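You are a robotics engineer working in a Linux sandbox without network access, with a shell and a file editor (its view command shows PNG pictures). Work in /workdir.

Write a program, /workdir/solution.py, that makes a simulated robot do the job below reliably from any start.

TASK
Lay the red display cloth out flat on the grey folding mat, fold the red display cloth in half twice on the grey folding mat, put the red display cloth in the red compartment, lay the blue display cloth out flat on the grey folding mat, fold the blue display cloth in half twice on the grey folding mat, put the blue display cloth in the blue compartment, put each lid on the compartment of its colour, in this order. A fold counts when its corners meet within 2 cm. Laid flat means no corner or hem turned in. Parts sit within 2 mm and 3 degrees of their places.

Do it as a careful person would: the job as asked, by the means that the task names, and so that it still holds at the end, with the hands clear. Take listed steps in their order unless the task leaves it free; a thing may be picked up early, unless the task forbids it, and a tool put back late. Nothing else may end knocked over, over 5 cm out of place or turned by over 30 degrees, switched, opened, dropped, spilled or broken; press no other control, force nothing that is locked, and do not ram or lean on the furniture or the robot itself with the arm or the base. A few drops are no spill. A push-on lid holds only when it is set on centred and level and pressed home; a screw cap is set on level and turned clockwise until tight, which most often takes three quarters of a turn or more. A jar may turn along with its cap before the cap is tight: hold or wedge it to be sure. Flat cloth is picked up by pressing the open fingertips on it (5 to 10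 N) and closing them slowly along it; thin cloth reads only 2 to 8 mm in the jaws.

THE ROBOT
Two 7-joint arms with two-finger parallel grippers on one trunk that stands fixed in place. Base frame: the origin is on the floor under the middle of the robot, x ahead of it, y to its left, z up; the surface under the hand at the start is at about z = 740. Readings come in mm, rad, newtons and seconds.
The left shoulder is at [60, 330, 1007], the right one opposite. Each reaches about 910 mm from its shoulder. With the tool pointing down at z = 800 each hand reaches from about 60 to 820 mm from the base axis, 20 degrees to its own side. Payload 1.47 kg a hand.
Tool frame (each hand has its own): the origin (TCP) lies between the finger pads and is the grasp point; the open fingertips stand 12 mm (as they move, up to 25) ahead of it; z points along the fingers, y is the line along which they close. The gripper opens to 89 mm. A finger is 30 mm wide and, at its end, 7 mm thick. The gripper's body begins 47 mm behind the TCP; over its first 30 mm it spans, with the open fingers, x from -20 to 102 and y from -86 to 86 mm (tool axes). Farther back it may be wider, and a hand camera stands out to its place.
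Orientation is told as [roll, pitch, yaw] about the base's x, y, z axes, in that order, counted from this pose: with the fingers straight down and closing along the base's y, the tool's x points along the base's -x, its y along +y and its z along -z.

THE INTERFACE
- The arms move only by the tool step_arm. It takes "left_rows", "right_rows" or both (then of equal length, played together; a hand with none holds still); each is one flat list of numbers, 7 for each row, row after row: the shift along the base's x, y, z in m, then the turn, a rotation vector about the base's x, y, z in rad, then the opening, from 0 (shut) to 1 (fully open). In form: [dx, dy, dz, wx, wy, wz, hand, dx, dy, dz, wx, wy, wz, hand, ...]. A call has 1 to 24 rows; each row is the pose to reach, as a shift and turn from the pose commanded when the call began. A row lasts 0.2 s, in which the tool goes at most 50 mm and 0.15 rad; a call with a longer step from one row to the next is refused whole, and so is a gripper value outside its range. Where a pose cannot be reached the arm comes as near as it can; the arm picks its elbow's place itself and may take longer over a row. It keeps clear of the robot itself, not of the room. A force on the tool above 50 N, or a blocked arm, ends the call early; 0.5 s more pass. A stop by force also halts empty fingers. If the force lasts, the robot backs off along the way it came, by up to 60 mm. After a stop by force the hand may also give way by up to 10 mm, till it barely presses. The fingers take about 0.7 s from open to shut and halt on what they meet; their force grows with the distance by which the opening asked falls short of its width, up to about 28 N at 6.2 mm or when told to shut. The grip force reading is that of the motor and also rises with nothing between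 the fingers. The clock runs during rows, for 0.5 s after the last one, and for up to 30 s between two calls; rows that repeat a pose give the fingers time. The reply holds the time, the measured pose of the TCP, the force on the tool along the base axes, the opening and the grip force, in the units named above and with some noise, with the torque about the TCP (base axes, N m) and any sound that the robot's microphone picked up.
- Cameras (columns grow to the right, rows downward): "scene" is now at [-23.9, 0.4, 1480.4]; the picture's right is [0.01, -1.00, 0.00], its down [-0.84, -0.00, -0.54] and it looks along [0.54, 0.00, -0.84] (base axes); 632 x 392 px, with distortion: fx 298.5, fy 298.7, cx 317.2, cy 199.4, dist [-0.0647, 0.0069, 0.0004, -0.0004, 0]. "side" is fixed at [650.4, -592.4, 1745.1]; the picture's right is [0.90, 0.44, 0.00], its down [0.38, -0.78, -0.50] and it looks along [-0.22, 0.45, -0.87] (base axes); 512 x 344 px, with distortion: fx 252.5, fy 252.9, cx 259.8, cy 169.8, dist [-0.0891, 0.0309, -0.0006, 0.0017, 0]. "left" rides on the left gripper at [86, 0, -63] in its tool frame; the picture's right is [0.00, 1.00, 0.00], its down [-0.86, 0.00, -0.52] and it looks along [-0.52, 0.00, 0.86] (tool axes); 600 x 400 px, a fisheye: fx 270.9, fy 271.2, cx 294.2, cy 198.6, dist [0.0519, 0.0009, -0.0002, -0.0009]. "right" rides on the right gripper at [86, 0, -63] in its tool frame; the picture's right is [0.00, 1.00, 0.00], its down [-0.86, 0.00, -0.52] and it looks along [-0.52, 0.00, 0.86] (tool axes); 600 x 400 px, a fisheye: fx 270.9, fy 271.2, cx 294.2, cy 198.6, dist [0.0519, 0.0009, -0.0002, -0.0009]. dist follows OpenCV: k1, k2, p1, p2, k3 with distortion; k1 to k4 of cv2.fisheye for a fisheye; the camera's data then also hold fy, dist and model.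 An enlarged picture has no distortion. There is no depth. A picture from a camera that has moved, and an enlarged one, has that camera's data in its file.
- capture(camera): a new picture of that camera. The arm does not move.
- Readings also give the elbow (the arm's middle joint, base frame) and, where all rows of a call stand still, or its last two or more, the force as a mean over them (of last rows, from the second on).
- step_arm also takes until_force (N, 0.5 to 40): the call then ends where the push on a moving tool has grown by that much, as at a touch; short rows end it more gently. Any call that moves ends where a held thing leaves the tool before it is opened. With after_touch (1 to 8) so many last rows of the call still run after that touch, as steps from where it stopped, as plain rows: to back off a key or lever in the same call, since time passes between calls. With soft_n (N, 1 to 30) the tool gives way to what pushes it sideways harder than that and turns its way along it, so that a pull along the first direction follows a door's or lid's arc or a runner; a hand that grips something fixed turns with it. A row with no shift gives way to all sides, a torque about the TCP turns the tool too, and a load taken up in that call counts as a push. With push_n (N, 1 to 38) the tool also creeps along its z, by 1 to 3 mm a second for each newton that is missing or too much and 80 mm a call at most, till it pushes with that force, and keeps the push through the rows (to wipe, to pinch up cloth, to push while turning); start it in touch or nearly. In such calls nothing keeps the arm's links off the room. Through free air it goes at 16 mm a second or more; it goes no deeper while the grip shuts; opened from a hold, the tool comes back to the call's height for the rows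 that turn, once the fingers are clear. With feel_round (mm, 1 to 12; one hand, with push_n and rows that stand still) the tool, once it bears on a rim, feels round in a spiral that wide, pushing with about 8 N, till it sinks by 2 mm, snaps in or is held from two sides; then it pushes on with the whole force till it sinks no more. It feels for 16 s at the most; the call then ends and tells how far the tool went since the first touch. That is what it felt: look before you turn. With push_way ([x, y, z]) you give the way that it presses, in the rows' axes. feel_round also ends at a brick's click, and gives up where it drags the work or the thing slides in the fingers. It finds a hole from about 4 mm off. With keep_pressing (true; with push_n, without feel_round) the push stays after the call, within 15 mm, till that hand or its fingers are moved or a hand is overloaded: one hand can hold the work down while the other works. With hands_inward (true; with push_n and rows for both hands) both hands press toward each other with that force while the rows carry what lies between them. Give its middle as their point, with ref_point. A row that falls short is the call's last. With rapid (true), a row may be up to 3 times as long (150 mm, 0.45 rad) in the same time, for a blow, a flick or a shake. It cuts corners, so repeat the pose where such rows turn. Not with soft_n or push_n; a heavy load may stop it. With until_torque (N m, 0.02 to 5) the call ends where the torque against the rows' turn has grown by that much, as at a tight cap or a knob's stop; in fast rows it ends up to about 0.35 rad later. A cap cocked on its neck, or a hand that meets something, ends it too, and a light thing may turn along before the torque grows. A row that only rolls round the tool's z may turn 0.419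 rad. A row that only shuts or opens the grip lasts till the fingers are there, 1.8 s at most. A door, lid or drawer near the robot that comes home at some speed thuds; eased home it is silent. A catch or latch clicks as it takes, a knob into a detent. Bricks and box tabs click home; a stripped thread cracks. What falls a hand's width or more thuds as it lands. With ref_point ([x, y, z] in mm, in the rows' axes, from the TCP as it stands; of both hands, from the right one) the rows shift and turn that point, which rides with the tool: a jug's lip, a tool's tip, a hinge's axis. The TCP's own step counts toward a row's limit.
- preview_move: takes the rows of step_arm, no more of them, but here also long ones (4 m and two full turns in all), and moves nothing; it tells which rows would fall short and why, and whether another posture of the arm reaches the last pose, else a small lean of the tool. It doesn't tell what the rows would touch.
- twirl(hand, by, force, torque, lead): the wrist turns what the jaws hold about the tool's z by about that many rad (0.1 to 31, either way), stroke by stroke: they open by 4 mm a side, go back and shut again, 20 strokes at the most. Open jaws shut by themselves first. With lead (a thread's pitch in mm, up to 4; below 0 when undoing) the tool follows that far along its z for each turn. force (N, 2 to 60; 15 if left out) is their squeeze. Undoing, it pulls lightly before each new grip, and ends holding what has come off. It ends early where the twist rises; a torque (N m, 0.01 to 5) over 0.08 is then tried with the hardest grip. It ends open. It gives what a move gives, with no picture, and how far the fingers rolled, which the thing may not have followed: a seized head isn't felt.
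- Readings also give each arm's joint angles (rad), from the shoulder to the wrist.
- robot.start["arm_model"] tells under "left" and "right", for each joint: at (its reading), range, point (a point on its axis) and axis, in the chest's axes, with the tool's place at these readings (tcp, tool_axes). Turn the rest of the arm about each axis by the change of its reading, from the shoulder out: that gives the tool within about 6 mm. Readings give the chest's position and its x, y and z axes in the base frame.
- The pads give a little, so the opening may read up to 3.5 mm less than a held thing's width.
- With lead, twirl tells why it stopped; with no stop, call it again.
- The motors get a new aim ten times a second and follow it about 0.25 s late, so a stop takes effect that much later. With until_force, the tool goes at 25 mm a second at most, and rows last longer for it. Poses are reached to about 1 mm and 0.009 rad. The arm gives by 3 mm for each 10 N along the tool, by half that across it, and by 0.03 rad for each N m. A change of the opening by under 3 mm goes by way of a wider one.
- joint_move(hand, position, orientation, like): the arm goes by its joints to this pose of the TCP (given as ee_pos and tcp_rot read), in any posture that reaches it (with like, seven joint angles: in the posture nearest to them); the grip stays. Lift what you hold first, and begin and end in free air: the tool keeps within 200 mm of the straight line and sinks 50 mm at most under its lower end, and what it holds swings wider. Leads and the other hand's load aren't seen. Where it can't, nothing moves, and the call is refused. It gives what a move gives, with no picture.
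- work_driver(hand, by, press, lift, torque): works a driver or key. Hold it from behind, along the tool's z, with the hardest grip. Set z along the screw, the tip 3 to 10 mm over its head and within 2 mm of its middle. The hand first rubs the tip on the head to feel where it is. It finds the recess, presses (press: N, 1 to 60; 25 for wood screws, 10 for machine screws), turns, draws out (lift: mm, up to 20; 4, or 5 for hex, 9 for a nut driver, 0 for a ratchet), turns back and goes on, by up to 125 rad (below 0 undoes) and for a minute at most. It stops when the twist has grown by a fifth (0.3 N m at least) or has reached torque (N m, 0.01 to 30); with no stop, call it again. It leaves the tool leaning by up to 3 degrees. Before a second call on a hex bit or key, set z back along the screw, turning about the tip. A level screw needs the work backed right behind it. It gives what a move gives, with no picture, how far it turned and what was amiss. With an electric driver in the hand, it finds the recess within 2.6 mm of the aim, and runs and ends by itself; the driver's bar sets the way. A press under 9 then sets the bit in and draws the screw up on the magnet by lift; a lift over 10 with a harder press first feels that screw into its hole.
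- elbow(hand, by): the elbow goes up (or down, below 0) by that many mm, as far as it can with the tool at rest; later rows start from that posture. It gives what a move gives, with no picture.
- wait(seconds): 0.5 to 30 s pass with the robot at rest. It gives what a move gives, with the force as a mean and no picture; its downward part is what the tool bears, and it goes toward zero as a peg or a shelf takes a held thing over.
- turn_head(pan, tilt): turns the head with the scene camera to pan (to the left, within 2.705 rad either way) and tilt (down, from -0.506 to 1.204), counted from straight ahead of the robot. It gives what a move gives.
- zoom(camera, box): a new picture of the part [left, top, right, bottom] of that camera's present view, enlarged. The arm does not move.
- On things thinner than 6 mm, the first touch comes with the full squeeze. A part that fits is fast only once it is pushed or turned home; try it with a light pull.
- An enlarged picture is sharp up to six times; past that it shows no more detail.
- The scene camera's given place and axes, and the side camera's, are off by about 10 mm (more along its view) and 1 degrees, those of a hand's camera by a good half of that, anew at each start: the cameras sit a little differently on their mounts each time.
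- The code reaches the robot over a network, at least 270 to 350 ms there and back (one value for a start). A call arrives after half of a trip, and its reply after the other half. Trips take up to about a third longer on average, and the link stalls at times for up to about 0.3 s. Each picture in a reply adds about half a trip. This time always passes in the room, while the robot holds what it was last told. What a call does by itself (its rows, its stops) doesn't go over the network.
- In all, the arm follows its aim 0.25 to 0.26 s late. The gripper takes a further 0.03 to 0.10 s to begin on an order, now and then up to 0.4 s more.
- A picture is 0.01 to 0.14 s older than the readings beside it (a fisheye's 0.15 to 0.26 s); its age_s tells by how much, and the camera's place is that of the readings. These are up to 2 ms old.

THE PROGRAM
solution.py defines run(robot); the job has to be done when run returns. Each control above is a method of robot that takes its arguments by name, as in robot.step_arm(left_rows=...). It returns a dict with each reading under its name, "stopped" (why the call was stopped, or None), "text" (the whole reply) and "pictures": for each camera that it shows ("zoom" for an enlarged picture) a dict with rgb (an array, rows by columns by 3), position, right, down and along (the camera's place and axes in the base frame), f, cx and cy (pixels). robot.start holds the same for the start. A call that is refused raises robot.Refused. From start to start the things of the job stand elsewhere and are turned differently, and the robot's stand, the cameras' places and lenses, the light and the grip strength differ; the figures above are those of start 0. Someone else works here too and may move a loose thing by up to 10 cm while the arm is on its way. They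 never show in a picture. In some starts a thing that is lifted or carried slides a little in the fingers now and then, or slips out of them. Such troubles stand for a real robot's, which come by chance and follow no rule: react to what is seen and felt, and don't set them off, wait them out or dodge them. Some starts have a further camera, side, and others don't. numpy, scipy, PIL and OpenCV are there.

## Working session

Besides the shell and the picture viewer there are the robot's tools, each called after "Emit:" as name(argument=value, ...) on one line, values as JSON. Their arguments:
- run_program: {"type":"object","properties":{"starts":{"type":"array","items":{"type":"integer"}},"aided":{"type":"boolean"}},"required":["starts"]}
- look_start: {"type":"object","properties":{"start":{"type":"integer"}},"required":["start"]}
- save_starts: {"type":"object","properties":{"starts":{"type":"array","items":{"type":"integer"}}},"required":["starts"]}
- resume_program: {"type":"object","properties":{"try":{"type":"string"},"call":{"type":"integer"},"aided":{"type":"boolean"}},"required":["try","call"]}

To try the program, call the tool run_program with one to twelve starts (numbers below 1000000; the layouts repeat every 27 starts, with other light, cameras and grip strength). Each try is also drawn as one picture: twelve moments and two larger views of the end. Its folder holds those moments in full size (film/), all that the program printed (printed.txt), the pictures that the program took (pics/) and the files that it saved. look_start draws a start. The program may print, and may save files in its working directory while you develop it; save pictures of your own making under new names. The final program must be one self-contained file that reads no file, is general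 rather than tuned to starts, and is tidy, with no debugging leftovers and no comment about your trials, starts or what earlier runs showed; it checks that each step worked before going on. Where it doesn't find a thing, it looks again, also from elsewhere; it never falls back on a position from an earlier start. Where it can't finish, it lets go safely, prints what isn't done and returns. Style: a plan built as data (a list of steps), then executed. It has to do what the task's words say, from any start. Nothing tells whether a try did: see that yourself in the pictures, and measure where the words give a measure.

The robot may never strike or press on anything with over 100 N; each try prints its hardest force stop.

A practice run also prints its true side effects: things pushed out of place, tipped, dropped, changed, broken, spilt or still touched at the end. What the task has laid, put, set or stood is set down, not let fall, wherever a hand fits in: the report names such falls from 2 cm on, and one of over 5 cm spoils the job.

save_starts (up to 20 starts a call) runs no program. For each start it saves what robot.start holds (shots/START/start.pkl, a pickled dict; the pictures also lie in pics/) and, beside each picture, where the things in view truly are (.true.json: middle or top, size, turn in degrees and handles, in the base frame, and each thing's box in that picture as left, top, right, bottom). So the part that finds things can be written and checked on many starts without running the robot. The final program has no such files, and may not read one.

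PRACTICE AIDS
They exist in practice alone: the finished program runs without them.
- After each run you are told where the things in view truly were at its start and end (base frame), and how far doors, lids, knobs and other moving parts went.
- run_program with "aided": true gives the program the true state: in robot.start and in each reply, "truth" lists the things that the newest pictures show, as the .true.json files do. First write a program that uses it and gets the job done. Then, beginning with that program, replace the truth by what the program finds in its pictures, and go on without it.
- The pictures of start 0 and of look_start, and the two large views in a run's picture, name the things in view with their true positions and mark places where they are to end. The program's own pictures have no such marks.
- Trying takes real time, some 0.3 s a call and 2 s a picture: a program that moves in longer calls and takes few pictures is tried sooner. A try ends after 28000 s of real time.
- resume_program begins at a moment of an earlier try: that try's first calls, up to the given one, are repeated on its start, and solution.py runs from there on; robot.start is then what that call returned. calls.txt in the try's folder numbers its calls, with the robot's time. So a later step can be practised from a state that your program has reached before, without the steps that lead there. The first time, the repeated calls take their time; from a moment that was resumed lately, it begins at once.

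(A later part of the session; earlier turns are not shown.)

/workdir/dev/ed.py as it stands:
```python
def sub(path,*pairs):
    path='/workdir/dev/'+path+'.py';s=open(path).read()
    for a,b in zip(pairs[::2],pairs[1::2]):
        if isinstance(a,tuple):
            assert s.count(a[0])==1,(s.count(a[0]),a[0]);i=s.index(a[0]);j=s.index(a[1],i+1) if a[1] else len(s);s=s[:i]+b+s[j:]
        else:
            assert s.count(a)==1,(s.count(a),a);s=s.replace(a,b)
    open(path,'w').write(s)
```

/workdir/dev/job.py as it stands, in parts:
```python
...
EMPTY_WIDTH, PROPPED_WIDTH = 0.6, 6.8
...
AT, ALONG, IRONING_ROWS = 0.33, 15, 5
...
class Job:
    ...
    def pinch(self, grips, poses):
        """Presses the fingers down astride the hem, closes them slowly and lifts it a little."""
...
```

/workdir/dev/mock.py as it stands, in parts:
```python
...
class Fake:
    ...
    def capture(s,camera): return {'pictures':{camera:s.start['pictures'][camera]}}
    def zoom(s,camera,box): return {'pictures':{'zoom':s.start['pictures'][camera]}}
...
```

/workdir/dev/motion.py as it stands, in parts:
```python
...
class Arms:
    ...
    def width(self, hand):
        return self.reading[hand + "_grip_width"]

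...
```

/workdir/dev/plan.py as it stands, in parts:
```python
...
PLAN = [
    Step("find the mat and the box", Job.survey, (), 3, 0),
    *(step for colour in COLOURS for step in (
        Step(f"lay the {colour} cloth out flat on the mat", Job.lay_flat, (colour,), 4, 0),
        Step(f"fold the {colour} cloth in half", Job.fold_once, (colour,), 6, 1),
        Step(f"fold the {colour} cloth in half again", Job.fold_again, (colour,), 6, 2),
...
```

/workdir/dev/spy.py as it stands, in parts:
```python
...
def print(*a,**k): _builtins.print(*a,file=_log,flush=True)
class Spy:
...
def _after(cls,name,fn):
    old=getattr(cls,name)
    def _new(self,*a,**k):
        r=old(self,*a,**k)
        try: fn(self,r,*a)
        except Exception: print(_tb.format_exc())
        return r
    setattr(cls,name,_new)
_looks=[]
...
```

```bash
cd /workdir; cat dev/cloth.py dev/plan.py dev/spy.py dev/exp5.py dev/mock.py dev/show.sh dev/folds.py dev/mkres.py dev/exp6.py build.sh
```

```text
# ---------------------------------------------------------------- reading a cloth's shape

# A pinch begins with one finger depth mm in on the cloth and the other margin mm beside it, the first one higher by
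# tilt. They meet at the outer finger (meet 0), which draws the top layer along, or at the inner one (meet 1).
Pinch = namedtuple("Pinch", "depth margin meet tilt last_tilt")
TOP_LAYER, TWO_LAYERS = Pinch(24, 8, 0.0, 0.03, 0.04), Pinch(38, 8, 0.6, 0.035, 0.08)
PLEAT = Pinch(18, 18, 0.5, 0.0, 0.0)
Grip = namedtuple("Grip", "xy inward pinch", defaults=[TOP_LAYER])
Tip = namedtuple("Tip", "index xy angle bluntness")


class Cloth:
    """A cloth as seen from above: its outline, anticlockwise with a point for every mm, and the tips on it."""

    def __init__(self, outline):
        points = gaussian_filter1d(outline, 1.2, axis=0, mode="wrap")
        area = cv2.contourArea(points.astype(np.float32), True)
        points = np.vstack([points, points[:1]])[::1 if area > 0 else -1]
        along = np.r_[0, np.cumsum(np.linalg.norm(np.diff(points, axis=0), axis=1))]
        self.outline = np.stack([np.interp(np.arange(along[-1]), along, values) for values in points.T], axis=1)
        self.spread = abs(area) / CLOTH_SIDE ** 2
        self.middle, self.yaw = self.outline.mean(axis=0), wrap(enclosing(self.outline)[0].yaw, np.pi / 2)
        coarse, fine = self.angles(0, 14), self.angles(0, 5)
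        wide = self.angles(5, 30)
        indices = np.flatnonzero((coarse == minimum_filter1d(coarse, 25, mode="wrap")) & (coarse < 150))
        self.tips = [Tip(k, self.outline[k], wide[k], fine[k]) for k in indices]

    def point(self, index):
        return self.outline[np.asarray(index) % len(self.outline)]

    def angles(self, near, far):
        """The inner angle, in degrees, between the stretches of outline on either side of each point."""
        k = np.arange(len(self.outline))
        ahead, behind = ((self.point(k + way * far) - self.point(k + way * near)) @ [1, 1j] for way in (1, -1))
        return np.degrees(np.angle(behind * ahead.conj()) + 0.6) % 360 - np.degrees(0.6)

    def bulges(self, first, length):
        """How far the outline stands out of, and falls back from, the chord over a stretch of it."""
        points = self.point(first + np.sign(length) * np.arange(abs(length) + 1))
        inward = (points - points[0]) @ across(unit(points[-1] - points[0])) * np.sign(length)
        return -inward.min(), inward.max()

    def straight_run(self, tip, way):
        return next((run for run in range(20, 260, 4) if max(self.bulges(tip.index + 3 * way, way * run)) > 4), 260)

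    def grip(self, tip, way, along=15):
        """A grip on the hem, so far from the tip along the outline (way is 1 or -1)."""
        k = tip.index + way * int(along)
        return Grip(self.point(k), way * across(unit(self.point(k + 16 * way) - self.point(k - 10 * way))))

    def extremes(self):
        """The indices of the four outermost points: near right, far right, far left, near left."""
        return [int(np.argmax(self.outline @ towards(self.yaw + np.pi / 4 * k))) for k in (-3, -1, 1, 3)]

    def corners(self):
        """Where the sides would meet at the four outermost points if no corner were bent."""
        return np.array([squared_corner(self.point(k + np.arange(-40, 41)), self.yaw, self.point(k) - self.middle)
                         for k in self.extremes()])

    def sides(self):
        """The lengths of the right, far, left and near side."""
        return np.linalg.norm(np.roll(self.corners(), -1, axis=0) - self.corners(), axis=1)

    def corners_cut(self):
        """How much is missing at each corner."""
        return cdist(self.corners(), self.outline).min(axis=1)

    def lies_open(self):
        return self.spread > 0.95 and self.sides().min() > 0.94 * CLOTH_SIDE

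    def lies_flat(self, slack=0.0):
        return (self.spread > 0.99 - slack / 400 and self.sides().min() > CLOTH_SIDE - 4 - slack
                and self.corners_cut().max() < 7 + slack)

    def lies_halved(self):
        return 0.46 < self.spread < 0.58 and (np.abs(self.sides() - [128, 258, 128, 258]) < 14).all()

    def lies_quartered(self):
        return 0.22 < self.spread < 0.31 and (np.abs(self.sides() - 130) < 16).all()

    def hem_pairs(self, let_go):
        """Pairs of grips at what may be the two ends of one hem, the likeliest first."""
        options = []
        for a, b in permutations(self.tips, 2):
            length, span = (b.index - a.index) % len(self.outline), distance(a.xy, b.xy)
            if not 0.74 * CLOTH_SIDE < span < 1.04 * CLOTH_SIDE or length > 1.3 * CLOTH_SIDE:
                continue
            out, back = self.bulges(a.index, length)
            doubt = max(0, 0.96 * CLOTH_SIDE - span) / 25 + max(0, span - CLOTH_SIDE) / 5 + max(0, out - 6) / 10 + max(0, back - 8) / 20
            for tip in (a, b):
                doubt += max(0, tip.angle - 96) / 10 + max(0, 82 - tip.angle) / 40 + max(0, tip.bluntness - 125) / 25
                doubt += 0.4 * any(distance(tip.xy, xy) < 35 for xy in let_go)
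            if doubt < 3:
                options.append((doubt, (self.grip(a, 1), self.grip(b, -1))))
        return [grips for _, grips in sorted(options, key=lambda option: option[0])]

    def head_and_tail_pairs(self, let_go):
        """Grips for a cloth that was dragged out by one point. Its tail is a free corner; stretched between the head
        and the hem beside that corner, the cloth keeps just one fold, which leaves a whole hem uncovered."""
        tail = max(self.tips, key=lambda tip: distance(tip.xy, let_go[0]))
        head = max(self.tips, key=lambda tip: distance(tip.xy, tail.xy))
        length = distance(head.xy, tail.xy)
        if length < 1.08 * CLOTH_SIDE:
            return []
        shorter, (run, way) = sorted((self.straight_run(tail, way), way) for way in (1, -1))
        free = length > 1.27 * CLOTH_SIDE and 72 < tail.angle < 110 and shorter[0] > 50 and run > 70
        along = min(run - 35, 55) if free else 15
        return [(self.grip(head, side, 18), self.grip(tail, way, along)) for side in (-way, way)]

    def single_grips(self, let_go):
        """Grips at the tips, those most like a free corner first."""
        def doubt(tip):
            return (max(tip.angle, 70) + tip.bluntness - 0.3 * distance(tip.xy, self.middle)
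                    + 80 * any(distance(tip.xy, xy) < 45 for xy in let_go))

        return [(self.grip(tip, max((1, -1), key=lambda way: self.straight_run(tip, way)), 17),)
                for tip in sorted(self.tips, key=doubt)]


# ---------------------------------------------------------------- the plan

# back tells how many steps to go back when the cloth has come unfolded.
Step = namedtuple("Step", "words action arguments tries back")

PLAN = [
    Step("find the mat and the box", Job.survey, (), 3, 0),
    *(step for colour in COLOURS for step in (
        Step(f"lay the {colour} cloth out flat on the mat", Job.lay_flat, (colour,), 4, 0),
        Step(f"fold the {colour} cloth in half", Job.fold_once, (colour,), 6, 1),
        Step(f"fold the {colour} cloth in half again", Job.fold_again, (colour,), 6, 2),
        Step(f"put the {colour} cloth in the {colour} compartment", Job.stow, (colour,), 6, 3))),
    *(Step(f"put the {colour} lid on the {colour} compartment", Job.put_lid, (colour,), 6, 0) for colour in COLOURS),
]


def run(robot):
    job, done, setbacks = Job(robot), 0, Counter()
    while done < len(PLAN) and setbacks[done] < PLAN[done].tries:
        step = PLAN[done]
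        try:
            step.action(job, *step.arguments)
            print(f"Done: {step.words}.")
            done += 1
        except (Setback, robot.Refused) as setback:
            print(f"Could not {step.words}: {setback}.")
            job.let_go()
            setbacks[done] += 1
            if isinstance(setback, Unfolded) and setbacks[done] < step.tries:
                done -= step.back
    job.withdraw()
    for step in PLAN[done:]:
        print(f"Not done: {step.words}.")

# ---------------- development harness ----------------
import time as _time, pickle as _pickle, os as _os, traceback as _tb, sys as _sys
cv2.setNumThreads(1);np.set_printoptions(precision=2,suppress=True,linewidth=200)
import signal as _signal, threading as _threading, builtins as _builtins
class Watchdog(BaseException): pass
def _alarm(*a): raise Watchdog()
_log=open('log.txt','w')
def print(*a,**k): _builtins.print(*a,file=_log,flush=True)
class Spy:
    def __init__(s,robot,limit=900):
        _signal.signal(_signal.SIGALRM,_alarm);_signal.alarm(limit)
        t=_threading.Timer(limit+90,lambda:_os._exit(3));t.daemon=True;t.start()
        s._r=robot;s.start=robot.start;s.Refused=robot.Refused;s.n=0;s.truth={};s.t0=_time.time();s.last=robot.start;s._truth(robot.start);s.job=None
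        try: s.id=int(_os.getcwd().split('start')[-1].split('_')[0])
        except Exception: s.id=0
    def _truth(s,o):
        t=o.get('truth',[])
        if isinstance(t,dict): t=t['things']
        for x in t: s.truth[x['name']]=x
        return t
    def __getattr__(s,name):
        def f(**k):
            try: o=getattr(s._r,name)(**k);s.n+=1
            except s.Refused as e: print('   REFUSED',name,e);raise
            opts={a:(round(b,2) if isinstance(b,float) else b) for a,b in k.items() if not a.endswith('_rows') and a not in('box','position','orientation','like')}
            fr=_sys._getframe(1);who=[]
            while fr and len(who)<2:
                if isinstance(fr.f_locals.get('self'),Job) and not fr.f_code.co_name.startswith(('<','_')): who.append(fr.f_code.co_name)
                fr=fr.f_back
            who='<'.join(who)
            line='#%d %s %s%s r%.0f t%s'%(s.n,who,'' if name=='step_arm' else name,list(opts.values()) or '',_time.time()-s.t0,o.get('time_s',''))
            if 'left_ee_pos' in o:
                s.last=o
                for h in('left','right'):
                    if h+'_rows' in k or k.get('hand')==h:
                        line+=' | %s n%d %s F%s w%.1f g%.0f j%.1f,%.1f,%.1f,%.1f'%(h[0].upper(),len(k.get(h+'_rows',[]))//7,o[h+'_ee_pos'],[round(x) for x in o[h+'_ft_force']],o[h+'_grip_width'],o[h+'_grasp_force'],o[h+'_joint angles'][2],*o[h+'_joint angles'][4:])
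                ex=[l for l in o['text'].split('\n') if not l.startswith(('left_','right_','chest','head','time_s','left joints','right joints'))]
                if ex: line+=' !! '+' / '.join(ex)
            print(line.replace(', ',','))
            if o.get('pictures'):
                tr=s._truth(o)
                for c,p in o['pictures'].items():
                    cam=k.get('camera','scene');j=s.job
                    cv2.imwrite('p%03d.png'%s.n,p['rgb'][:,:,::-1],[cv2.IMWRITE_PNG_COMPRESSION,1])
                    _pickle.dump(dict(pic={a:b for a,b in p.items() if a!='rgb'},cam=cam,who=who,truth=tr,mount=j and j.eyes.mount[cam],gains=j and j.eyes.gains[cam],mat=j and j.mat and j.mat.numbers(),box=j and j.box and j.box.numbers(),
                                      reading={a:b for a,b in s.last.items() if a not in('pictures','truth','text')}),open('p%03d.pkl'%s.n,'wb'))
            return o
        return f
def _after(cls,name,fn):
    old=getattr(cls,name)
    def _new(self,*a,**k):
        r=old(self,*a,**k)
        try: fn(self,r,*a)
        except Exception: print(_tb.format_exc())
        return r
    setattr(cls,name,_new)
_looks=[]
def _save(): _pickle.dump(_looks,open('looks.pkl','wb'))
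def _cl(self,c,colour,*a):
    t=self.robot.truth.get(colour+' display cloth',{});_looks.append(dict(n=self.robot.n,colour=colour,outline=c.outline,truth=t,grips={}));_save()
    print('   CLOTH',colour,'spread %.2f'%c.spread,'sides',c.sides().round(),'cut',c.corners_cut().round(),'TRUE',t.get('lies_open'),t.get('top_z'),np.array(t.get('own_corners',[]),int).tolist())
_after(Job,'see_cloth',_cl)
_old_pinch=Job.pinch
def _pinch(self,grips,poses,*a,**k):
    if _looks: _looks[-1]['grips']={h:tuple(g[:2]) for h,g in grips.items()};_save()
    try: return _old_pinch(self,grips,poses,*a,**k)
    finally:
        if _looks: _looks[-1]['widths']={h:self.arms.width(h) for h in grips};_save()
Job.pinch=_pinch
def _rel(self,name,key,spot):
    t=self.robot.truth.get(name)
    return (spot.xy.round(1),round(np.degrees(spot.yaw),1)) if not t else ('err',(spot.xy-t[key][:2]).round(1),round(np.degrees(wrap(spot.yaw-np.radians(t['yaw']),np.pi/2)),1))
_after(Eyes,'calibrate',lambda self,r,*a:print('   CAL',*_rel(self,'grey folding mat','top',r[0]),np.round(r[1],2),{c:(m*[1,1,1,1e3,1e3,1e3]).round(1).tolist() for c,m in self.mount.items()}))
_after(Job,'survey',lambda self,r,*a:print('   HEIGHT',self.arms.height_error))
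_after(Job,'see_box',lambda self,r,*a:print('   BOX',*_rel(self,'cloth box','centre',self.box)))
_after(Job,'see_lid',lambda self,r,c,*a:print('   LID',*_rel(self,c+' box lid','centre',r)))
def _lf(self,r,*a):
    t=_spy[0].truth.get(self.colour+' box lid')
    if _sys._getframe(2).f_code.co_name!='find_lid': print('   LIDFIT',r.middle.round(1),'tilt %.1f seen %.2f'%(np.degrees(r.tilt),r.seen),t and ('err',(r.middle-t['centre']+[0,0,4]).round(1),round(float(np.degrees(wrap(r.yaw-np.radians(t['yaw']),np.pi/2))),1),t['tilt']))
_spy=[]
_after(Lid,'fit',_lf)
_after(Job,'__init__',lambda self,r,robot:_spy.append(robot))
_after(Block,'fit',lambda self,r,v,s,*a:_sys._getframe(2).f_code.co_name in('box_stands','see_box') and print('   BOXFIT',(r[0].numbers()-s.numbers()).round(2),round(r[1],2)))
_after(Job,'__init__',lambda self,r,robot:setattr(robot,'job',self))
_old_fc=find_corner
def find_corner(view,colour,near,*a):
    p=_old_fc(view,colour,near,*a);t=_spy[0].truth.get(colour+' display cloth',{})
    print('   CORNER',near.round(),p.round(),'TRUE',np.array(t.get('own_corners',[]),int).tolist());return p
def trace(*names):
    def after(self,res,*a):
        fr=_sys._getframe(1)
        while fr and fr.f_code.co_name not in names: fr=fr.f_back
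        if not fr: return
        r=self.robot;h=min(HANDS,key=lambda h:self.pose[h].z);o=r._r.zoom(camera=h,box=[134,50,454,370]);r._truth(o);r.k=vars(r).get('k',0)+1
        cv2.imwrite('t%03d.png'%r.k,o['pictures']['zoom']['rgb'][:,:,::-1])
        print('   TRACE%d'%r.k,fr.f_code.co_name[:4],*('%s%d,%d,%d w%.1f'%(h[0],*m.xy,m.z-MAT_Z,m.opening) for h in HANDS for m in[self.measured(h)] if m.z<930),'|',*('%d,%d,%d'%(x,y,z-MAT_Z) for x,y,z in r.truth[(_looks[-1]['colour'])+' display cloth']['own_corners']))
    _after(Arms,'play',after)
_run=run
VARS={'A':Pinch(32,16,1.,.08,.08),'B':Pinch(32,16,1.,.075,.2),'C':Pinch(20,16,.85,.11,.17)}
def run(robot):
    r=Spy(robot,1150);count=[r.id]
    def pick(self,*a):
        global FOUR_LAYERS
        count[0]+=1;v=list(VARS)[count[0]%len(VARS)];FOUR_LAYERS=VARS[v];_looks[-1]['variant']=v;print('   VARIANT',v)
    _after(Job,'fold_again',pick)
    def peek(self,res,grips,poses):
        for h,g in grips.items():
            if g.pinch.margin>15: r.zoom(camera=h,box=[144,100,444,400]);print('   PINCHED',self.arms.width(h))
    _after(Job,'pinch',peek)
    def dragged(self,res):
        r.zoom(camera='right',box=[144,100,444,400]);print('   DRAGGED',r.truth.get(_looks[-1]['colour']+' display cloth'))
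    _after(Job,'box_stands',dragged)
    _after(Job,'stow',lambda self,res,c:print('   STOWED',r.truth.get(c+' display cloth')))
    PLAN[:]=[s._replace(action=getattr(Job,s.action.__name__)) for s in PLAN[:-2]]
    try: _run(r)
    except BaseException: print(_tb.format_exc())
import pickle,sys,traceback
exec(''.join(open(f'/workdir/dev/{n}.py').read() for n in('head','motion','vision','cloth','job','plan')))
class Fake:
    class Refused(Exception): pass
    def __init__(s,k):
        s.start=pickle.load(open(f'/workdir/shots/{k}/start.pkl','rb'));s.r=dict(s.start);s.rot={h:Rotation.from_euler('y',np.pi) for h in HANDS};s.rows=0
    def step_arm(s,**k):
        s.r=dict(s.r,stopped=None,text='')
        for h in HANDS:
            if h+'_rows' in k:
                R=np.reshape(k[h+'_rows'],(-1,7));assert len(R)<=24
                P=np.vstack([np.zeros(7),R]);assert np.linalg.norm(np.diff(P[:,:3],axis=0),axis=1).max()<=.05*(3 if k.get('rapid') else 1)
                row=R[min(1,len(R)-1)] if 'until_force' in k else R[-1]
                if 'until_force' in k: s.r['stopped']='force'
                s.r[h+'_ee_pos']=list(np.add(s.r[h+'_ee_pos'],row[:3]*1e3));s.rot[h]=Rotation.from_rotvec(row[3:6])*s.rot[h]
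                s.r[h+'_tcp_rot']=list((s.rot[h]*Rotation.from_euler('y',-np.pi)).as_euler('xyz'));s.r[h+'_grip_width']=max(s.w,row[6]*89)
        s.rows+=len(R);return s.r
    w=2.2
    def joint_move(s,**k): return s.r
    def turn_head(s,**k): return s.r
    def wait(s,**k): return s.r
    def capture(s,camera): return {'pictures':{camera:s.start['pictures'][camera]}}
    def zoom(s,camera,box): return {'pictures':{'zoom':s.start['pictures'][camera]}}
def rect(c,a,b):
    P=c+np.array([[-a,-b],[a,-b],[a,b],[-a,b],[-a,-b]])/2
    return Cloth(np.vstack([np.linspace(p,q,200,endpoint=False) for p,q in zip(P,P[1:])]))
find_corner=lambda v,c,near,*o:near
if __name__=='__main__':
  for m in[(440,86),(490,-64),(640,86),(640,36),(590,-64),(440,-114),(540,-14)]:
    r=Fake(0);j=Job(r);j.mat=Spot(*m,0);j.box=Spot(m[0]-15,m[1]-283,0);j.work=Spot(*j.mat.at(np.clip(j.mat.local((480, 0)), (-65, -10), (45, 5))),0)
    def sc(colour,near=None,radius=215):
        j.view=j.look_down(j.work.xy if near is None else near,radius);j.cloth=nxt;j.cloth_outline[colour]=nxt.outline;return nxt
    j.see_cloth=sc;j.see_box=lambda hand='right':j.look_down(j.box.xy,230,hand,380,j.facing_along(hand,j.box.xy,np.pi/2));j.box_stands=lambda:True
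    try:
        nxt=rect(j.mat.at((50,150)),120,150);j.pull_aside('blue')
        nxt=rect(j.work.xy,250,250);sc('red');j.pinch(*j.first_to_suit(nxt.hem_pairs([])));j.spread_out();j.lay_flat('red');j.smooth_corners(nxt)
        nxt=rect(j.work.xy+(-45,0),124,250);j.fold_once('red')
        nxt=rect(j.work.xy+(-45,62),124,124);j.fold_again('red');j.stow('red');j.stow('blue');j.withdraw();print(m,'ok',r.rows)
    except Exception: print(m,traceback.format_exc()[-500:])
#!/bin/bash
d=${1:-$(ls -d runs/* | tail -1)}; date; python3 dev/folds.py $d
grep -E 'CLOTH|TRACE|STOWED|Error|Setback|Trying|TEST|!!' $d/log.txt | sed -E 's/ j[0-9.,-]+//g; s/ r[0-9]+ t[0-9.]+//; s/, /,/g; s/ flat \w+//; s/\. /,/g' | cut -c1-160
python3 dev/m.py 10 192 $d/t*.png; cp pics/m.png pics/m2.png; PACK=1 FIT=1 python3 dev/looks.py 320 6 $d
python3 -c "
import cv2,numpy as np
cv2.imwrite('pics/m.png',np.vstack([cv2.imread('pics/m.png'),cv2.imread('pics/m2.png')]))"
import pickle,glob,sys,numpy as np,itertools,re
from scipy.spatial.distance import pdist,squareform
for d in sys.argv[1:]:
    try: L=pickle.load(open(d+'/looks.pkl','rb'))
    except: continue
    out=[]
    for f in sorted(glob.glob(d+'/p*.pkl')):
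        o=pickle.load(open(f,'rb'));n=int(f[-7:-4]);l=[x for x in L if x['n']==n]
        if not l: continue
        l=l[0];t=l['truth'];c=np.array(t['own_corners']);D=squareform(pdist(c));who=l.get('who','')
        pair=min((max(D[0,a],D[b,e]),D[0,a],D[b,e]) for a,b,e in((1,2,3),(2,1,3),(3,1,2)))
        if D.max()<60: out.append('%d:Q%.0f/%.0f%s'%(n,D.max(),pdist(c[:,:2]).max(),l.get('variant','')))
        elif pair[0]<45 and .44<t['lies_open']<.58: out.append('%d:H%.0f,%.0f%s'%(n,*pair[1:],l.get('variant','')))
        elif t['lies_open']>.88: out.append('%d:F%.2f'%(n,t['lies_open']))
        else: out.append('.')
    log=open(d+'/log.txt').read()
    for k,m in re.findall(r"(STOWED|DRAGGED|PINCHED) (.*)",log):
        t=eval(m)
        if k[0]=='P': out.append('| w%s'%t);continue
        c=np.array(t['own_corners']);out.append('%s%.0f/%.0f'%(k[0],pdist(c).max(),pdist(c[:,:2]).max())+(' top%d'%t.get('top_z') if k[0]=='S' else ''))
    print(d.split('start')[-1],' '.join(out))
# mkres.py rundir call -> dev/res.py : restores calibration for a resumed try
import sys,pickle,glob,re,numpy as np
d,call=sys.argv[1],int(sys.argv[2]);M={};G={}
for f in sorted(glob.glob(d+'/p*.pkl')):
    o=pickle.load(open(f,'rb'))
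    if o['mat'] is None: continue
    M[o['cam']]=o['mount'].tolist();G[o['cam']]=o['gains'].tolist();mat=o['mat'].tolist()
    if int(f[-7:-4])<=call and o['box'] is not None: box=o['box'].tolist()
H=eval(re.search(r'HEIGHT (.*)',open(d+'/log.txt').read())[1])
open('/workdir/dev/res.py','w').write(f'''
def restored(robot,limit):
    r=Spy(robot,limit);st=dict(r.start);st.update(r.wait(seconds=0.5));st['arm_model']={{h:{{'point':[[60.,330*SIDE[h],0]]}} for h in HANDS}}
    st['pictures']={{c:robot.capture(camera=c)['pictures'][c] for c in('scene',*HANDS)}};r.start=st;j=Job(r)
    j.eyes.mount.update({{c:np.array(v) for c,v in {M}.items()}});j.eyes.gains.update({{c:np.array(v) for c,v in {G}.items()}})
    j.mat=Spot(*{mat});j.box=Spot(*{box});j.arms.height_error={H};j.arms.take_bearings(HANDS)
    j.work=Spot(*j.mat.at(np.clip(j.mat.local((480, 0)), (-65, -10), (45, 5))), j.mat.yaw)
    return r,j
''')
trace('fold_over','stow')
def run(robot):
    r,j=restored(robot,700);a=j.arms;see=lambda:j.see_cloth('red',j.cloth.middle)
    for h in HANDS: a.height_error[h]+=.37
    a.take_bearings(HANDS)
    try:
        c=j.see_cloth('red',j.work.xy);j.fold_again('red');j.stow('red')
    except BaseException: print(_tb.format_exc())
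#!/bin/bash
cd /workdir; cat dev/head.py dev/motion.py dev/vision.py dev/cloth.py dev/job.py dev/plan.py "$@" > solution.py; python3 -m py_compile solution.py && python3 -m pyflakes solution.py 2>/dev/null
```

```bash
cd /workdir; cat > dev/exp5.py <<'EOF'
def run(robot):
    r=Spy(robot,1800)
    def peek(self,res,grips,poses):
        for h,g in grips.items():
            if g.pinch.margin>15: r.zoom(camera=h,box=[144,100,444,400]);print('   PINCHED',self.arms.width(h))
    _after(Job,'pinch',peek)
    def dragged(self,res):
        if self.lid_taken_at is None: r.capture(camera='right');print('   DRAGGED',r.truth.get(_looks[-1]['colour']+' display cloth'))
    _after(Job,'box_stands',dragged)
    _after(Job,'stow',lambda self,res,c:print('   STOWED',r.truth.get(c+' display cloth')))
    PLAN[:]=[s._replace(action=getattr(Job,s.action.__name__)) for s in PLAN]
    try: _run(r)
    except BaseException: print(_tb.format_exc())
EOF
cd dev; python3 - <<'EOF'
from ed import sub
sub('job','AT, ALONG, IRONING_ROWS = 0.33, 15, 5','AT, ALONG, IRONING_ROWS = 0.38, 15, 5','EMPTY_WIDTH, PROPPED_WIDTH = 0.6, 6.8','EMPTY_WIDTH, PROPPED_WIDTH = 0.6, 7.6')
EOF
cd ..; sed -i 's/(-65, -10), (45, 5)/(-55, -10), (35, 5)/' dev/mkres.py dev/mock.py; python3 dev/mock.py; ./build.sh dev/spy.py dev/exp5.py
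```

```text
(440, 86) ok 649
(490, -64) ok 731
(640, 86) ok 654
(640, 36) ok 652
(590, -64) ok 734
(440, -114) ok 723
(540, -14) ok 734
```

Emit:
run_program(starts=[10,11,15,17,20,21,22,23,24,25,26,27], aided=true)

```text
start 10: the program ran to its end; ended at 0 s after 0 calls; force stops 0; side effects: none; picture: runs/022_start10/film.png
truly, at the start (base frame, mm): red display cloth middle [549.0, 368.0, 761.0], its own corners [[581.0, 350.0, 742.0], [617.0, 303.0, 763.0], [580.0, 278.0, 741.0], [485.0, 436.0, 741.0]], 24% lying open; grey folding mat top [640.0, 86.0, 742.0], turned -90.0 degrees; red compartment top [537.0, -197.0, 746.0], turned -90.0 degrees; blue display cloth middle [738.0, 389.0, 758.0], its own corners [[718.0, 401.0, 741.0], [737.0, 468.0, 758.0], [784.0, 468.0, 741.0], [662.0, 401.0, 741.0]], 22% lying open; blue compartment top [713.0, -197.0, 746.0], turned -90.0 degrees; red box lid middle [790.0, -476.0, 756.0], turned 94.0 degrees; blue box lid middle [559.0, -431.0, 756.0], turned -129.0 degrees; cloth box middle [625.0, -197.0, 762.0], turned -90.0 degrees
truly, at the end (base frame, mm): red display cloth middle [549.0, 368.0, 761.0], its own corners [[581.0, 350.0, 742.0], [617.0, 303.0, 763.0], [580.0, 278.0, 741.0], [485.0, 436.0, 741.0]], 24% lying open; grey folding mat top [640.0, 86.0, 742.0], turned -90.0 degrees; red compartment top [537.0, -197.0, 746.0], turned -90.0 degrees; blue display cloth middle [738.0, 389.0, 758.0], its own corners [[718.0, 401.0, 741.0], [737.0, 468.0, 758.0], [784.0, 468.0, 741.0], [662.0, 401.0, 741.0]], 22% lying open; blue compartment top [713.0, -197.0, 746.0], turned -90.0 degrees; red box lid middle [790.0, -476.0, 756.0], turned 94.0 degrees; blue box lid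 middle [559.0, -431.0, 756.0], turned -129.0 degrees; cloth box middle [625.0, -197.0, 762.0], turned -90.0 degrees

start 11: the program ran to its end; ended at 0 s after 0 calls; force stops 0; side effects: none; picture: runs/022_start11/film.png
truly, at the start (base frame, mm): red display cloth middle [579.0, 381.0, 758.0], its own corners [[613.0, 343.0, 741.0], [596.0, 282.0, 759.0], [541.0, 286.0, 750.0], [571.0, 484.0, 741.0]], 28% lying open; grey folding mat top [640.0, 86.0, 742.0], turned -90.0 degrees; red compartment top [537.0, -197.0, 746.0], turned -90.0 degrees; blue display cloth middle [735.0, 377.0, 758.0], its own corners [[704.0, 401.0, 741.0], [723.0, 464.0, 761.0], [769.0, 482.0, 741.0], [707.0, 312.0, 779.0]], 23% lying open; blue compartment top [713.0, -197.0, 746.0], turned -90.0 degrees; red box lid middle [813.0, -427.0, 756.0], turned 150.0 degrees; blue box lid middle [564.0, -412.0, 756.0], turned -86.0 degrees; cloth box middle [625.0, -197.0, 762.0], turned -90.0 degrees
truly, at the end (base frame, mm): red display cloth middle [579.0, 381.0, 758.0], its own corners [[613.0, 343.0, 741.0], [596.0, 282.0, 759.0], [541.0, 286.0, 750.0], [571.0, 484.0, 741.0]], 28% lying open; grey folding mat top [640.0, 86.0, 742.0], turned -90.0 degrees; red compartment top [537.0, -197.0, 746.0], turned -90.0 degrees; blue display cloth middle [735.0, 377.0, 758.0], its own corners [[704.0, 401.0, 741.0], [723.0, 464.0, 761.0], [769.0, 482.0, 741.0], [707.0, 312.0, 779.0]], 23% lying open; blue compartment top [713.0, -197.0, 746.0], turned -90.0 degrees; red box lid middle [813.0, -427.0, 756.0], turned 150.0 degrees; blue box lid middle [564.0, -412.0, 756.0], turned -86.0 degrees; cloth box middle [625.0, -197.0, 762.0], turned -90.0 degrees

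start 15: the program ran to its end; ended at 0 s after 0 calls; force stops 0; side effects: none; picture: runs/022_start15/film.png
truly, at the start (base frame, mm): red display cloth middle [397.0, 218.0, 761.0], its own corners [[424.0, 198.0, 742.0], [425.0, 138.0, 756.0], [377.0, 118.0, 741.0], [437.0, 291.0, 757.0]], 20% lying open; grey folding mat top [490.0, -114.0, 742.0], turned -90.0 degrees; red compartment top [387.0, -397.0, 746.0], turned -90.0 degrees; blue display cloth middle [642.0, 162.0, 759.0], its own corners [[616.0, 171.0, 741.0], [613.0, 230.0, 754.0], [667.0, 276.0, 741.0], [570.0, 146.0, 741.0]], 22% lying open; blue compartment top [563.0, -397.0, 746.0], turned -90.0 degrees; red box lid middle [649.0, -645.0, 756.0], turned 65.0 degrees; blue box lid middle [428.0, -663.0, 756.0], turned -87.0 degrees; cloth box middle [475.0, -397.0, 762.0], turned -90.0 degrees
truly, at the end (base frame, mm): red display cloth middle [397.0, 218.0, 761.0], its own corners [[424.0, 198.0, 742.0], [425.0, 138.0, 756.0], [377.0, 118.0, 741.0], [437.0, 291.0, 757.0]], 20% lying open; grey folding mat top [490.0, -114.0, 742.0], turned -90.0 degrees; red compartment top [387.0, -397.0, 746.0], turned -90.0 degrees; blue display cloth middle [642.0, 162.0, 759.0], its own corners [[616.0, 171.0, 741.0], [613.0, 230.0, 754.0], [667.0, 276.0, 741.0], [570.0, 146.0, 741.0]], 22% lying open; blue compartment top [563.0, -397.0, 746.0], turned -90.0 degrees; red box lid middle [649.0, -645.0, 756.0], turned 65.0 degrees; blue box lid middle [428.0, -663.0, 756.0], turned -87.0 degrees; cloth box middle [475.0, -397.0, 762.0], turned -90.0 degrees

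start 17: the program ran to its end; ended at 0 s after 0 calls; force stops 0; side effects: none; picture: runs/022_start17/film.png
truly, at the start (base frame, mm): red display cloth middle [357.0, 250.0, 757.0], its own corners [[415.0, 264.0, 743.0], [439.0, 208.0, 741.0], [390.0, 131.0, 761.0], [260.0, 303.0, 741.0]], 37% lying open; grey folding mat top [490.0, -14.0, 742.0], turned -90.0 degrees; red compartment top [387.0, -297.0, 746.0], turned -90.0 degrees; blue display cloth middle [639.0, 256.0, 759.0], its own corners [[607.0, 273.0, 741.0], [618.0, 333.0, 754.0], [672.0, 357.0, 763.0], [559.0, 261.0, 741.0]], 25% lying open; blue compartment top [563.0, -297.0, 746.0], turned -90.0 degrees; red box lid middle [736.0, -549.0, 756.0], turned 4.0 degrees; blue box lid middle [399.0, -511.0, 756.0], turned 92.0 degrees
truly, at the end (base frame, mm): red display cloth middle [357.0, 250.0, 757.0], its own corners [[415.0, 264.0, 743.0], [439.0, 208.0, 741.0], [390.0, 131.0, 761.0], [260.0, 303.0, 741.0]], 37% lying open; grey folding mat top [490.0, -14.0, 742.0], turned -90.0 degrees; red compartment top [387.0, -297.0, 746.0], turned -90.0 degrees; blue display cloth middle [639.0, 256.0, 759.0], its own corners [[607.0, 273.0, 741.0], [618.0, 333.0, 754.0], [672.0, 357.0, 763.0], [559.0, 261.0, 741.0]], 25% lying open; blue compartment top [563.0, -297.0, 746.0], turned -90.0 degrees; red box lid middle [736.0, -549.0, 756.0], turned 4.0 degrees; blue box lid middle [399.0, -511.0, 756.0], turned 92.0 degrees

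start 20: the program ran to its end; ended at 0 s after 0 calls; force stops 0; side effects: none; picture: runs/022_start20/film.png
truly, at the start (base frame, mm): red display cloth middle [378.0, 362.0, 757.0], its own corners [[404.0, 331.0, 741.0], [395.0, 277.0, 752.0], [261.0, 318.0, 741.0], [452.0, 399.0, 754.0]], 27% lying open; grey folding mat top [490.0, 36.0, 742.0], turned -90.0 degrees; red compartment top [387.0, -247.0, 746.0], turned -90.0 degrees; blue display cloth middle [604.0, 343.0, 760.0], its own corners [[591.0, 356.0, 742.0], [611.0, 407.0, 752.0], [674.0, 432.0, 741.0], [534.0, 368.0, 741.0]], 21% lying open; blue compartment top [563.0, -247.0, 746.0], turned -90.0 degrees; red box lid middle [594.0, -493.0, 756.0], turned 100.0 degrees; blue box lid middle [388.0, -455.0, 756.0], turned -177.0 degrees; cloth box middle [475.0, -247.0, 762.0], turned -90.0 degrees
truly, at the end (base frame, mm): red display cloth middle [378.0, 362.0, 757.0], its own corners [[404.0, 331.0, 741.0], [395.0, 277.0, 752.0], [261.0, 318.0, 741.0], [452.0, 399.0, 754.0]], 27% lying open; grey folding mat top [490.0, 36.0, 742.0], turned -90.0 degrees; red compartment top [387.0, -247.0, 746.0], turned -90.0 degrees; blue display cloth middle [604.0, 343.0, 760.0], its own corners [[591.0, 356.0, 742.0], [611.0, 407.0, 752.0], [674.0, 432.0, 741.0], [534.0, 368.0, 741.0]], 21% lying open; blue compartment top [563.0, -247.0, 746.0], turned -90.0 degrees; red box lid middle [594.0, -493.0, 756.0], turned 100.0 degrees; blue box lid middle [388.0, -455.0, 756.0], turned -177.0 degrees; cloth box middle [475.0, -247.0, 762.0], turned -90.0 degrees

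start 21: the program ran to its end; ended at 0 s after 0 calls; force stops 0; side effects: none; picture: runs/022_start21/film.png
truly, at the start (base frame, mm): red display cloth middle [392.0, 355.0, 758.0], its own corners [[424.0, 346.0, 742.0], [423.0, 289.0, 756.0], [372.0, 255.0, 742.0], [464.0, 330.0, 741.0]], 23% lying open; grey folding mat top [490.0, 36.0, 742.0], turned -90.0 degrees; red compartment top [387.0, -247.0, 746.0], turned -90.0 degrees; blue display cloth middle [587.0, 355.0, 760.0], its own corners [[551.0, 379.0, 742.0], [561.0, 431.0, 746.0], [706.0, 412.0, 741.0], [522.0, 333.0, 759.0]], 22% lying open; blue compartment top [563.0, -247.0, 746.0], turned -90.0 degrees; red box lid middle [633.0, -472.0, 756.0], turned 165.0 degrees; blue box lid middle [393.0, -470.0, 756.0], turned -87.0 degrees; cloth box middle [475.0, -247.0, 762.0], turned -90.0 degrees
truly, at the end (base frame, mm): red display cloth middle [392.0, 355.0, 758.0], its own corners [[424.0, 346.0, 742.0], [423.0, 289.0, 756.0], [372.0, 255.0, 742.0], [464.0, 330.0, 741.0]], 23% lying open; grey folding mat top [490.0, 36.0, 742.0], turned -90.0 degrees; red compartment top [387.0, -247.0, 746.0], turned -90.0 degrees; blue display cloth middle [587.0, 355.0, 760.0], its own corners [[551.0, 379.0, 742.0], [561.0, 431.0, 746.0], [706.0, 412.0, 741.0], [522.0, 333.0, 759.0]], 22% lying open; blue compartment top [563.0, -247.0, 746.0], turned -90.0 degrees; red box lid middle [633.0, -472.0, 756.0], turned 165.0 degrees; blue box lid middle [393.0, -470.0, 756.0], turned -87.0 degrees; cloth box middle [475.0, -247.0, 762.0], turned -90.0 degrees

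start 22: the program ran to its end; ended at 0 s after 0 calls; force stops 0; side effects: none; picture: runs/022_start22/film.png
truly, at the start (base frame, mm): red display cloth middle [437.0, 264.0, 757.0], its own corners [[451.0, 260.0, 742.0], [477.0, 213.0, 748.0], [414.0, 140.0, 745.0], [514.0, 341.0, 741.0]], 28% lying open; grey folding mat top [490.0, -14.0, 742.0], turned -90.0 degrees; red compartment top [387.0, -297.0, 746.0], turned -90.0 degrees; blue display cloth middle [594.0, 302.0, 762.0], its own corners [[572.0, 318.0, 742.0], [572.0, 380.0, 757.0], [615.0, 408.0, 742.0], [553.0, 237.0, 768.0]], 19% lying open; blue compartment top [563.0, -297.0, 746.0], turned -90.0 degrees; red box lid middle [694.0, -547.0, 756.0], turned 107.0 degrees; blue box lid middle [452.0, -535.0, 756.0], turned -114.0 degrees; cloth box middle [475.0, -297.0, 762.0], turned -90.0 degrees
truly, at the end (base frame, mm): red display cloth middle [437.0, 264.0, 757.0], its own corners [[451.0, 260.0, 742.0], [477.0, 213.0, 748.0], [414.0, 140.0, 745.0], [514.0, 341.0, 741.0]], 28% lying open; grey folding mat top [490.0, -14.0, 742.0], turned -90.0 degrees; red compartment top [387.0, -297.0, 746.0], turned -90.0 degrees; blue display cloth middle [594.0, 302.0, 762.0], its own corners [[572.0, 318.0, 742.0], [572.0, 380.0, 757.0], [615.0, 408.0, 742.0], [553.0, 237.0, 768.0]], 19% lying open; blue compartment top [563.0, -297.0, 746.0], turned -90.0 degrees; red box lid middle [694.0, -547.0, 756.0], turned 107.0 degrees; blue box lid middle [452.0, -535.0, 756.0], turned -114.0 degrees; cloth box middle [475.0, -297.0, 762.0], turned -90.0 degrees

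start 23: the program ran to its end; ended at 0 s after 0 calls; force stops 0; side effects: none; picture: runs/022_start23/film.png
truly, at the start (base frame, mm): red display cloth middle [488.0, 346.0, 759.0], its own corners [[534.0, 367.0, 743.0], [565.0, 317.0, 757.0], [537.0, 248.0, 742.0], [451.0, 401.0, 753.0]], 24% lying open; grey folding mat top [590.0, 36.0, 742.0], turned -90.0 degrees; red compartment top [487.0, -247.0, 746.0], turned -90.0 degrees; blue display cloth middle [718.0, 358.0, 765.0], its own corners [[712.0, 383.0, 741.0], [752.0, 433.0, 757.0], [788.0, 413.0, 741.0], [647.0, 351.0, 741.0]], 18% lying open; blue compartment top [663.0, -247.0, 746.0], turned -90.0 degrees; red box lid middle [744.0, -499.0, 756.0], turned 115.0 degrees; blue box lid middle [492.0, -483.0, 756.0], turned 121.0 degrees; cloth box middle [575.0, -247.0, 762.0], turned -90.0 degrees
truly, at the end (base frame, mm): red display cloth middle [488.0, 346.0, 759.0], its own corners [[534.0, 367.0, 743.0], [565.0, 317.0, 757.0], [537.0, 248.0, 742.0], [451.0, 401.0, 753.0]], 24% lying open; grey folding mat top [590.0, 36.0, 742.0], turned -90.0 degrees; red compartment top [487.0, -247.0, 746.0], turned -90.0 degrees; blue display cloth middle [718.0, 358.0, 765.0], its own corners [[712.0, 383.0, 741.0], [752.0, 433.0, 757.0], [788.0, 413.0, 741.0], [647.0, 351.0, 741.0]], 18% lying open; blue compartment top [663.0, -247.0, 746.0], turned -90.0 degrees; red box lid middle [744.0, -499.0, 756.0], turned 115.0 degrees; blue box lid middle [492.0, -483.0, 756.0], turned 121.0 degrees; cloth box middle [575.0, -247.0, 762.0], turned -90.0 degrees

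start 24: the program ran to its end; ended at 0 s after 0 calls; force stops 0; side effects: none; picture: runs/022_start24/film.png
truly, at the start (base frame, mm): red display cloth middle [389.0, 294.0, 758.0], its own corners [[435.0, 298.0, 742.0], [474.0, 261.0, 756.0], [387.0, 181.0, 741.0], [339.0, 359.0, 741.0]], 28% lying open; grey folding mat top [490.0, -14.0, 742.0], turned -90.0 degrees; red compartment top [387.0, -297.0, 746.0], turned -90.0 degrees; blue display cloth middle [557.0, 285.0, 759.0], its own corners [[528.0, 309.0, 741.0], [558.0, 370.0, 742.0], [565.0, 375.0, 741.0], [601.0, 183.0, 743.0]], 30% lying open; blue compartment top [563.0, -297.0, 746.0], turned -90.0 degrees; red box lid middle [729.0, -518.0, 756.0], turned -11.0 degrees; blue box lid middle [448.0, -540.0, 756.0], turned 176.0 degrees; cloth box middle [475.0, -297.0, 762.0], turned -90.0 degrees
truly, at the end (base frame, mm): red display cloth middle [389.0, 294.0, 758.0], its own corners [[435.0, 298.0, 742.0], [474.0, 261.0, 756.0], [387.0, 181.0, 741.0], [339.0, 359.0, 741.0]], 28% lying open; grey folding mat top [490.0, -14.0, 742.0], turned -90.0 degrees; red compartment top [387.0, -297.0, 746.0], turned -90.0 degrees; blue display cloth middle [557.0, 285.0, 759.0], its own corners [[528.0, 309.0, 741.0], [558.0, 370.0, 742.0], [565.0, 375.0, 741.0], [601.0, 183.0, 743.0]], 30% lying open; blue compartment top [563.0, -297.0, 746.0], turned -90.0 degrees; red box lid middle [729.0, -518.0, 756.0], turned -11.0 degrees; blue box lid middle [448.0, -540.0, 756.0], turned 176.0 degrees; cloth box middle [475.0, -297.0, 762.0], turned -90.0 degrees

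start 25: the program ran to its end; ended at 0 s after 0 calls; force stops 0; side effects: none; picture: runs/022_start25/film.png
truly, at the start (base frame, mm): red display cloth middle [433.0, 261.0, 757.0], its own corners [[459.0, 272.0, 741.0], [479.0, 218.0, 751.0], [437.0, 139.0, 746.0], [482.0, 294.0, 741.0]], 20% lying open; grey folding mat top [490.0, -14.0, 742.0], turned -90.0 degrees; red compartment top [387.0, -297.0, 746.0], turned -90.0 degrees; blue display cloth middle [596.0, 272.0, 762.0], its own corners [[577.0, 280.0, 742.0], [566.0, 342.0, 758.0], [618.0, 371.0, 741.0], [590.0, 191.0, 781.0]], 19% lying open; blue compartment top [563.0, -297.0, 746.0], turned -90.0 degrees; red box lid middle [684.0, -525.0, 756.0], turned 122.0 degrees; blue box lid middle [445.0, -563.0, 756.0], turned -103.0 degrees; cloth box middle [475.0, -297.0, 762.0], turned -90.0 degrees
truly, at the end (base frame, mm): red display cloth middle [433.0, 261.0, 757.0], its own corners [[459.0, 272.0, 741.0], [479.0, 218.0, 751.0], [437.0, 139.0, 746.0], [482.0, 294.0, 741.0]], 20% lying open; grey folding mat top [490.0, -14.0, 742.0], turned -90.0 degrees; red compartment top [387.0, -297.0, 746.0], turned -90.0 degrees; blue display cloth middle [596.0, 272.0, 762.0], its own corners [[577.0, 280.0, 742.0], [566.0, 342.0, 758.0], [618.0, 371.0, 741.0], [590.0, 191.0, 781.0]], 19% lying open; blue compartment top [563.0, -297.0, 746.0], turned -90.0 degrees; red box lid middle [684.0, -525.0, 756.0], turned 122.0 degrees; blue box lid middle [445.0, -563.0, 756.0], turned -103.0 degrees; cloth box middle [475.0, -297.0, 762.0], turned -90.0 degrees

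start 26: the program ran to its end; ended at 0 s after 0 calls; force stops 0; side effects: none; picture: runs/022_start26/film.png
truly, at the start (base frame, mm): red display cloth middle [485.0, 303.0, 764.0], its own corners [[514.0, 314.0, 742.0], [538.0, 260.0, 751.0], [522.0, 219.0, 741.0], [513.0, 370.0, 772.0]], 20% lying open; grey folding mat top [540.0, -14.0, 742.0], turned -90.0 degrees; red compartment top [437.0, -297.0, 746.0], turned -90.0 degrees; blue display cloth middle [688.0, 247.0, 763.0], its own corners [[675.0, 270.0, 741.0], [678.0, 334.0, 763.0], [727.0, 329.0, 741.0], [645.0, 180.0, 765.0]], 19% lying open; blue compartment top [613.0, -297.0, 746.0], turned -90.0 degrees; red box lid middle [819.0, -531.0, 756.0], turned 31.0 degrees; blue box lid middle [471.0, -551.0, 756.0], turned 23.0 degrees; cloth box middle [525.0, -297.0, 762.0], turned -90.0 degrees
truly, at the end (base frame, mm): red display cloth middle [485.0, 303.0, 764.0], its own corners [[514.0, 314.0, 742.0], [538.0, 260.0, 751.0], [522.0, 219.0, 741.0], [513.0, 370.0, 772.0]], 20% lying open; grey folding mat top [540.0, -14.0, 742.0], turned -90.0 degrees; red compartment top [437.0, -297.0, 746.0], turned -90.0 degrees; blue display cloth middle [688.0, 247.0, 763.0], its own corners [[675.0, 270.0, 741.0], [678.0, 334.0, 763.0], [727.0, 329.0, 741.0], [645.0, 180.0, 765.0]], 19% lying open; blue compartment top [613.0, -297.0, 746.0], turned -90.0 degrees; red box lid middle [819.0, -531.0, 756.0], turned 31.0 degrees; blue box lid middle [471.0, -551.0, 756.0], turned 23.0 degrees; cloth box middle [525.0, -297.0, 762.0], turned -90.0 degrees

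start 27: the program ran to its end; ended at 0 s after 0 calls; force stops 0; side effects: none; picture: runs/022_start27/film.png
truly, at the start (base frame, mm): red display cloth middle [363.0, 348.0, 761.0], its own corners [[402.0, 351.0, 743.0], [421.0, 288.0, 744.0], [406.0, 251.0, 743.0], [281.0, 377.0, 742.0]], 24% lying open; grey folding mat top [440.0, 86.0, 742.0], turned -90.0 degrees; red compartment top [337.0, -197.0, 746.0], turned -90.0 degrees; blue display cloth middle [593.0, 397.0, 760.0], its own corners [[570.0, 419.0, 741.0], [584.0, 476.0, 759.0], [686.0, 464.0, 745.0], [530.0, 369.0, 760.0]], 22% lying open; blue compartment top [513.0, -197.0, 746.0], turned -90.0 degrees; red box lid middle [592.0, -411.0, 756.0], turned 166.0 degrees; blue box lid middle [346.0, -426.0, 756.0], turned -175.0 degrees; cloth box middle [425.0, -197.0, 762.0], turned -90.0 degrees
truly, at the end (base frame, mm): red display cloth middle [363.0, 348.0, 761.0], its own corners [[402.0, 351.0, 743.0], [421.0, 288.0, 744.0], [406.0, 251.0, 743.0], [281.0, 377.0, 742.0]], 24% lying open; grey folding mat top [440.0, 86.0, 742.0], turned -90.0 degrees; red compartment top [337.0, -197.0, 746.0], turned -90.0 degrees; blue display cloth middle [593.0, 397.0, 760.0], its own corners [[570.0, 419.0, 741.0], [584.0, 476.0, 759.0], [686.0, 464.0, 745.0], [530.0, 369.0, 760.0]], 22% lying open; blue compartment top [513.0, -197.0, 746.0], turned -90.0 degrees; red box lid middle [592.0, -411.0, 756.0], turned 166.0 degrees; blue box lid middle [346.0, -426.0, 756.0], turned -175.0 degrees; cloth box middle [425.0, -197.0, 762.0], turned -90.0 degrees
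```

```bash
cd /workdir; tail -8 runs/022_start10/log.txt | cut -c1-200
```

```text
Traceback (most recent call last):
  File "solution.py", line 1420, in run
    try: _run(r)
         ^^^^
NameError: name '_run' is not defined. Did you mean: 'run'?
```

```bash
cd /workdir; echo '_run=run' >> dev/spy.py; cat > dev/names.py <<'EOF'
import ast,builtins,re
src=open('/workdir/solution.py').read();t=ast.parse(src);d=set(dir(builtins));used=set();attrs=set();defs=set()
for n in ast.walk(t):
    if isinstance(n,ast.Name): (used if isinstance(n.ctx,ast.Load) else d).add(n.id)
    elif isinstance(n,(ast.FunctionDef,ast.ClassDef)): d.add(n.name);defs.add(n.name)
    elif isinstance(n,ast.arg): d.add(n.arg)
    elif isinstance(n,ast.alias): d.add((n.asname or n.name).split('.')[0])
    elif isinstance(n,ast.ExceptHandler) and n.name: d.add(n.name)
    elif isinstance(n,ast.Attribute): attrs.add(n.attr)
if used-d: print('UNDEFINED',used-d)
if 'development harness' not in src: print('unused',sorted(d-used-attrs-set(dir(builtins))-{'_','run'}))
EOF
sed -i 's/python3 -m pyflakes solution.py 2>\/dev\/null/python3 dev\/names.py/' build.sh; ./build.sh; ./build.sh dev/spy.py dev/exp5.py
```

```text
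unused ['COMPARTMENT_SIDE', '__init__', 'combinations', 'force', 'turned']
```

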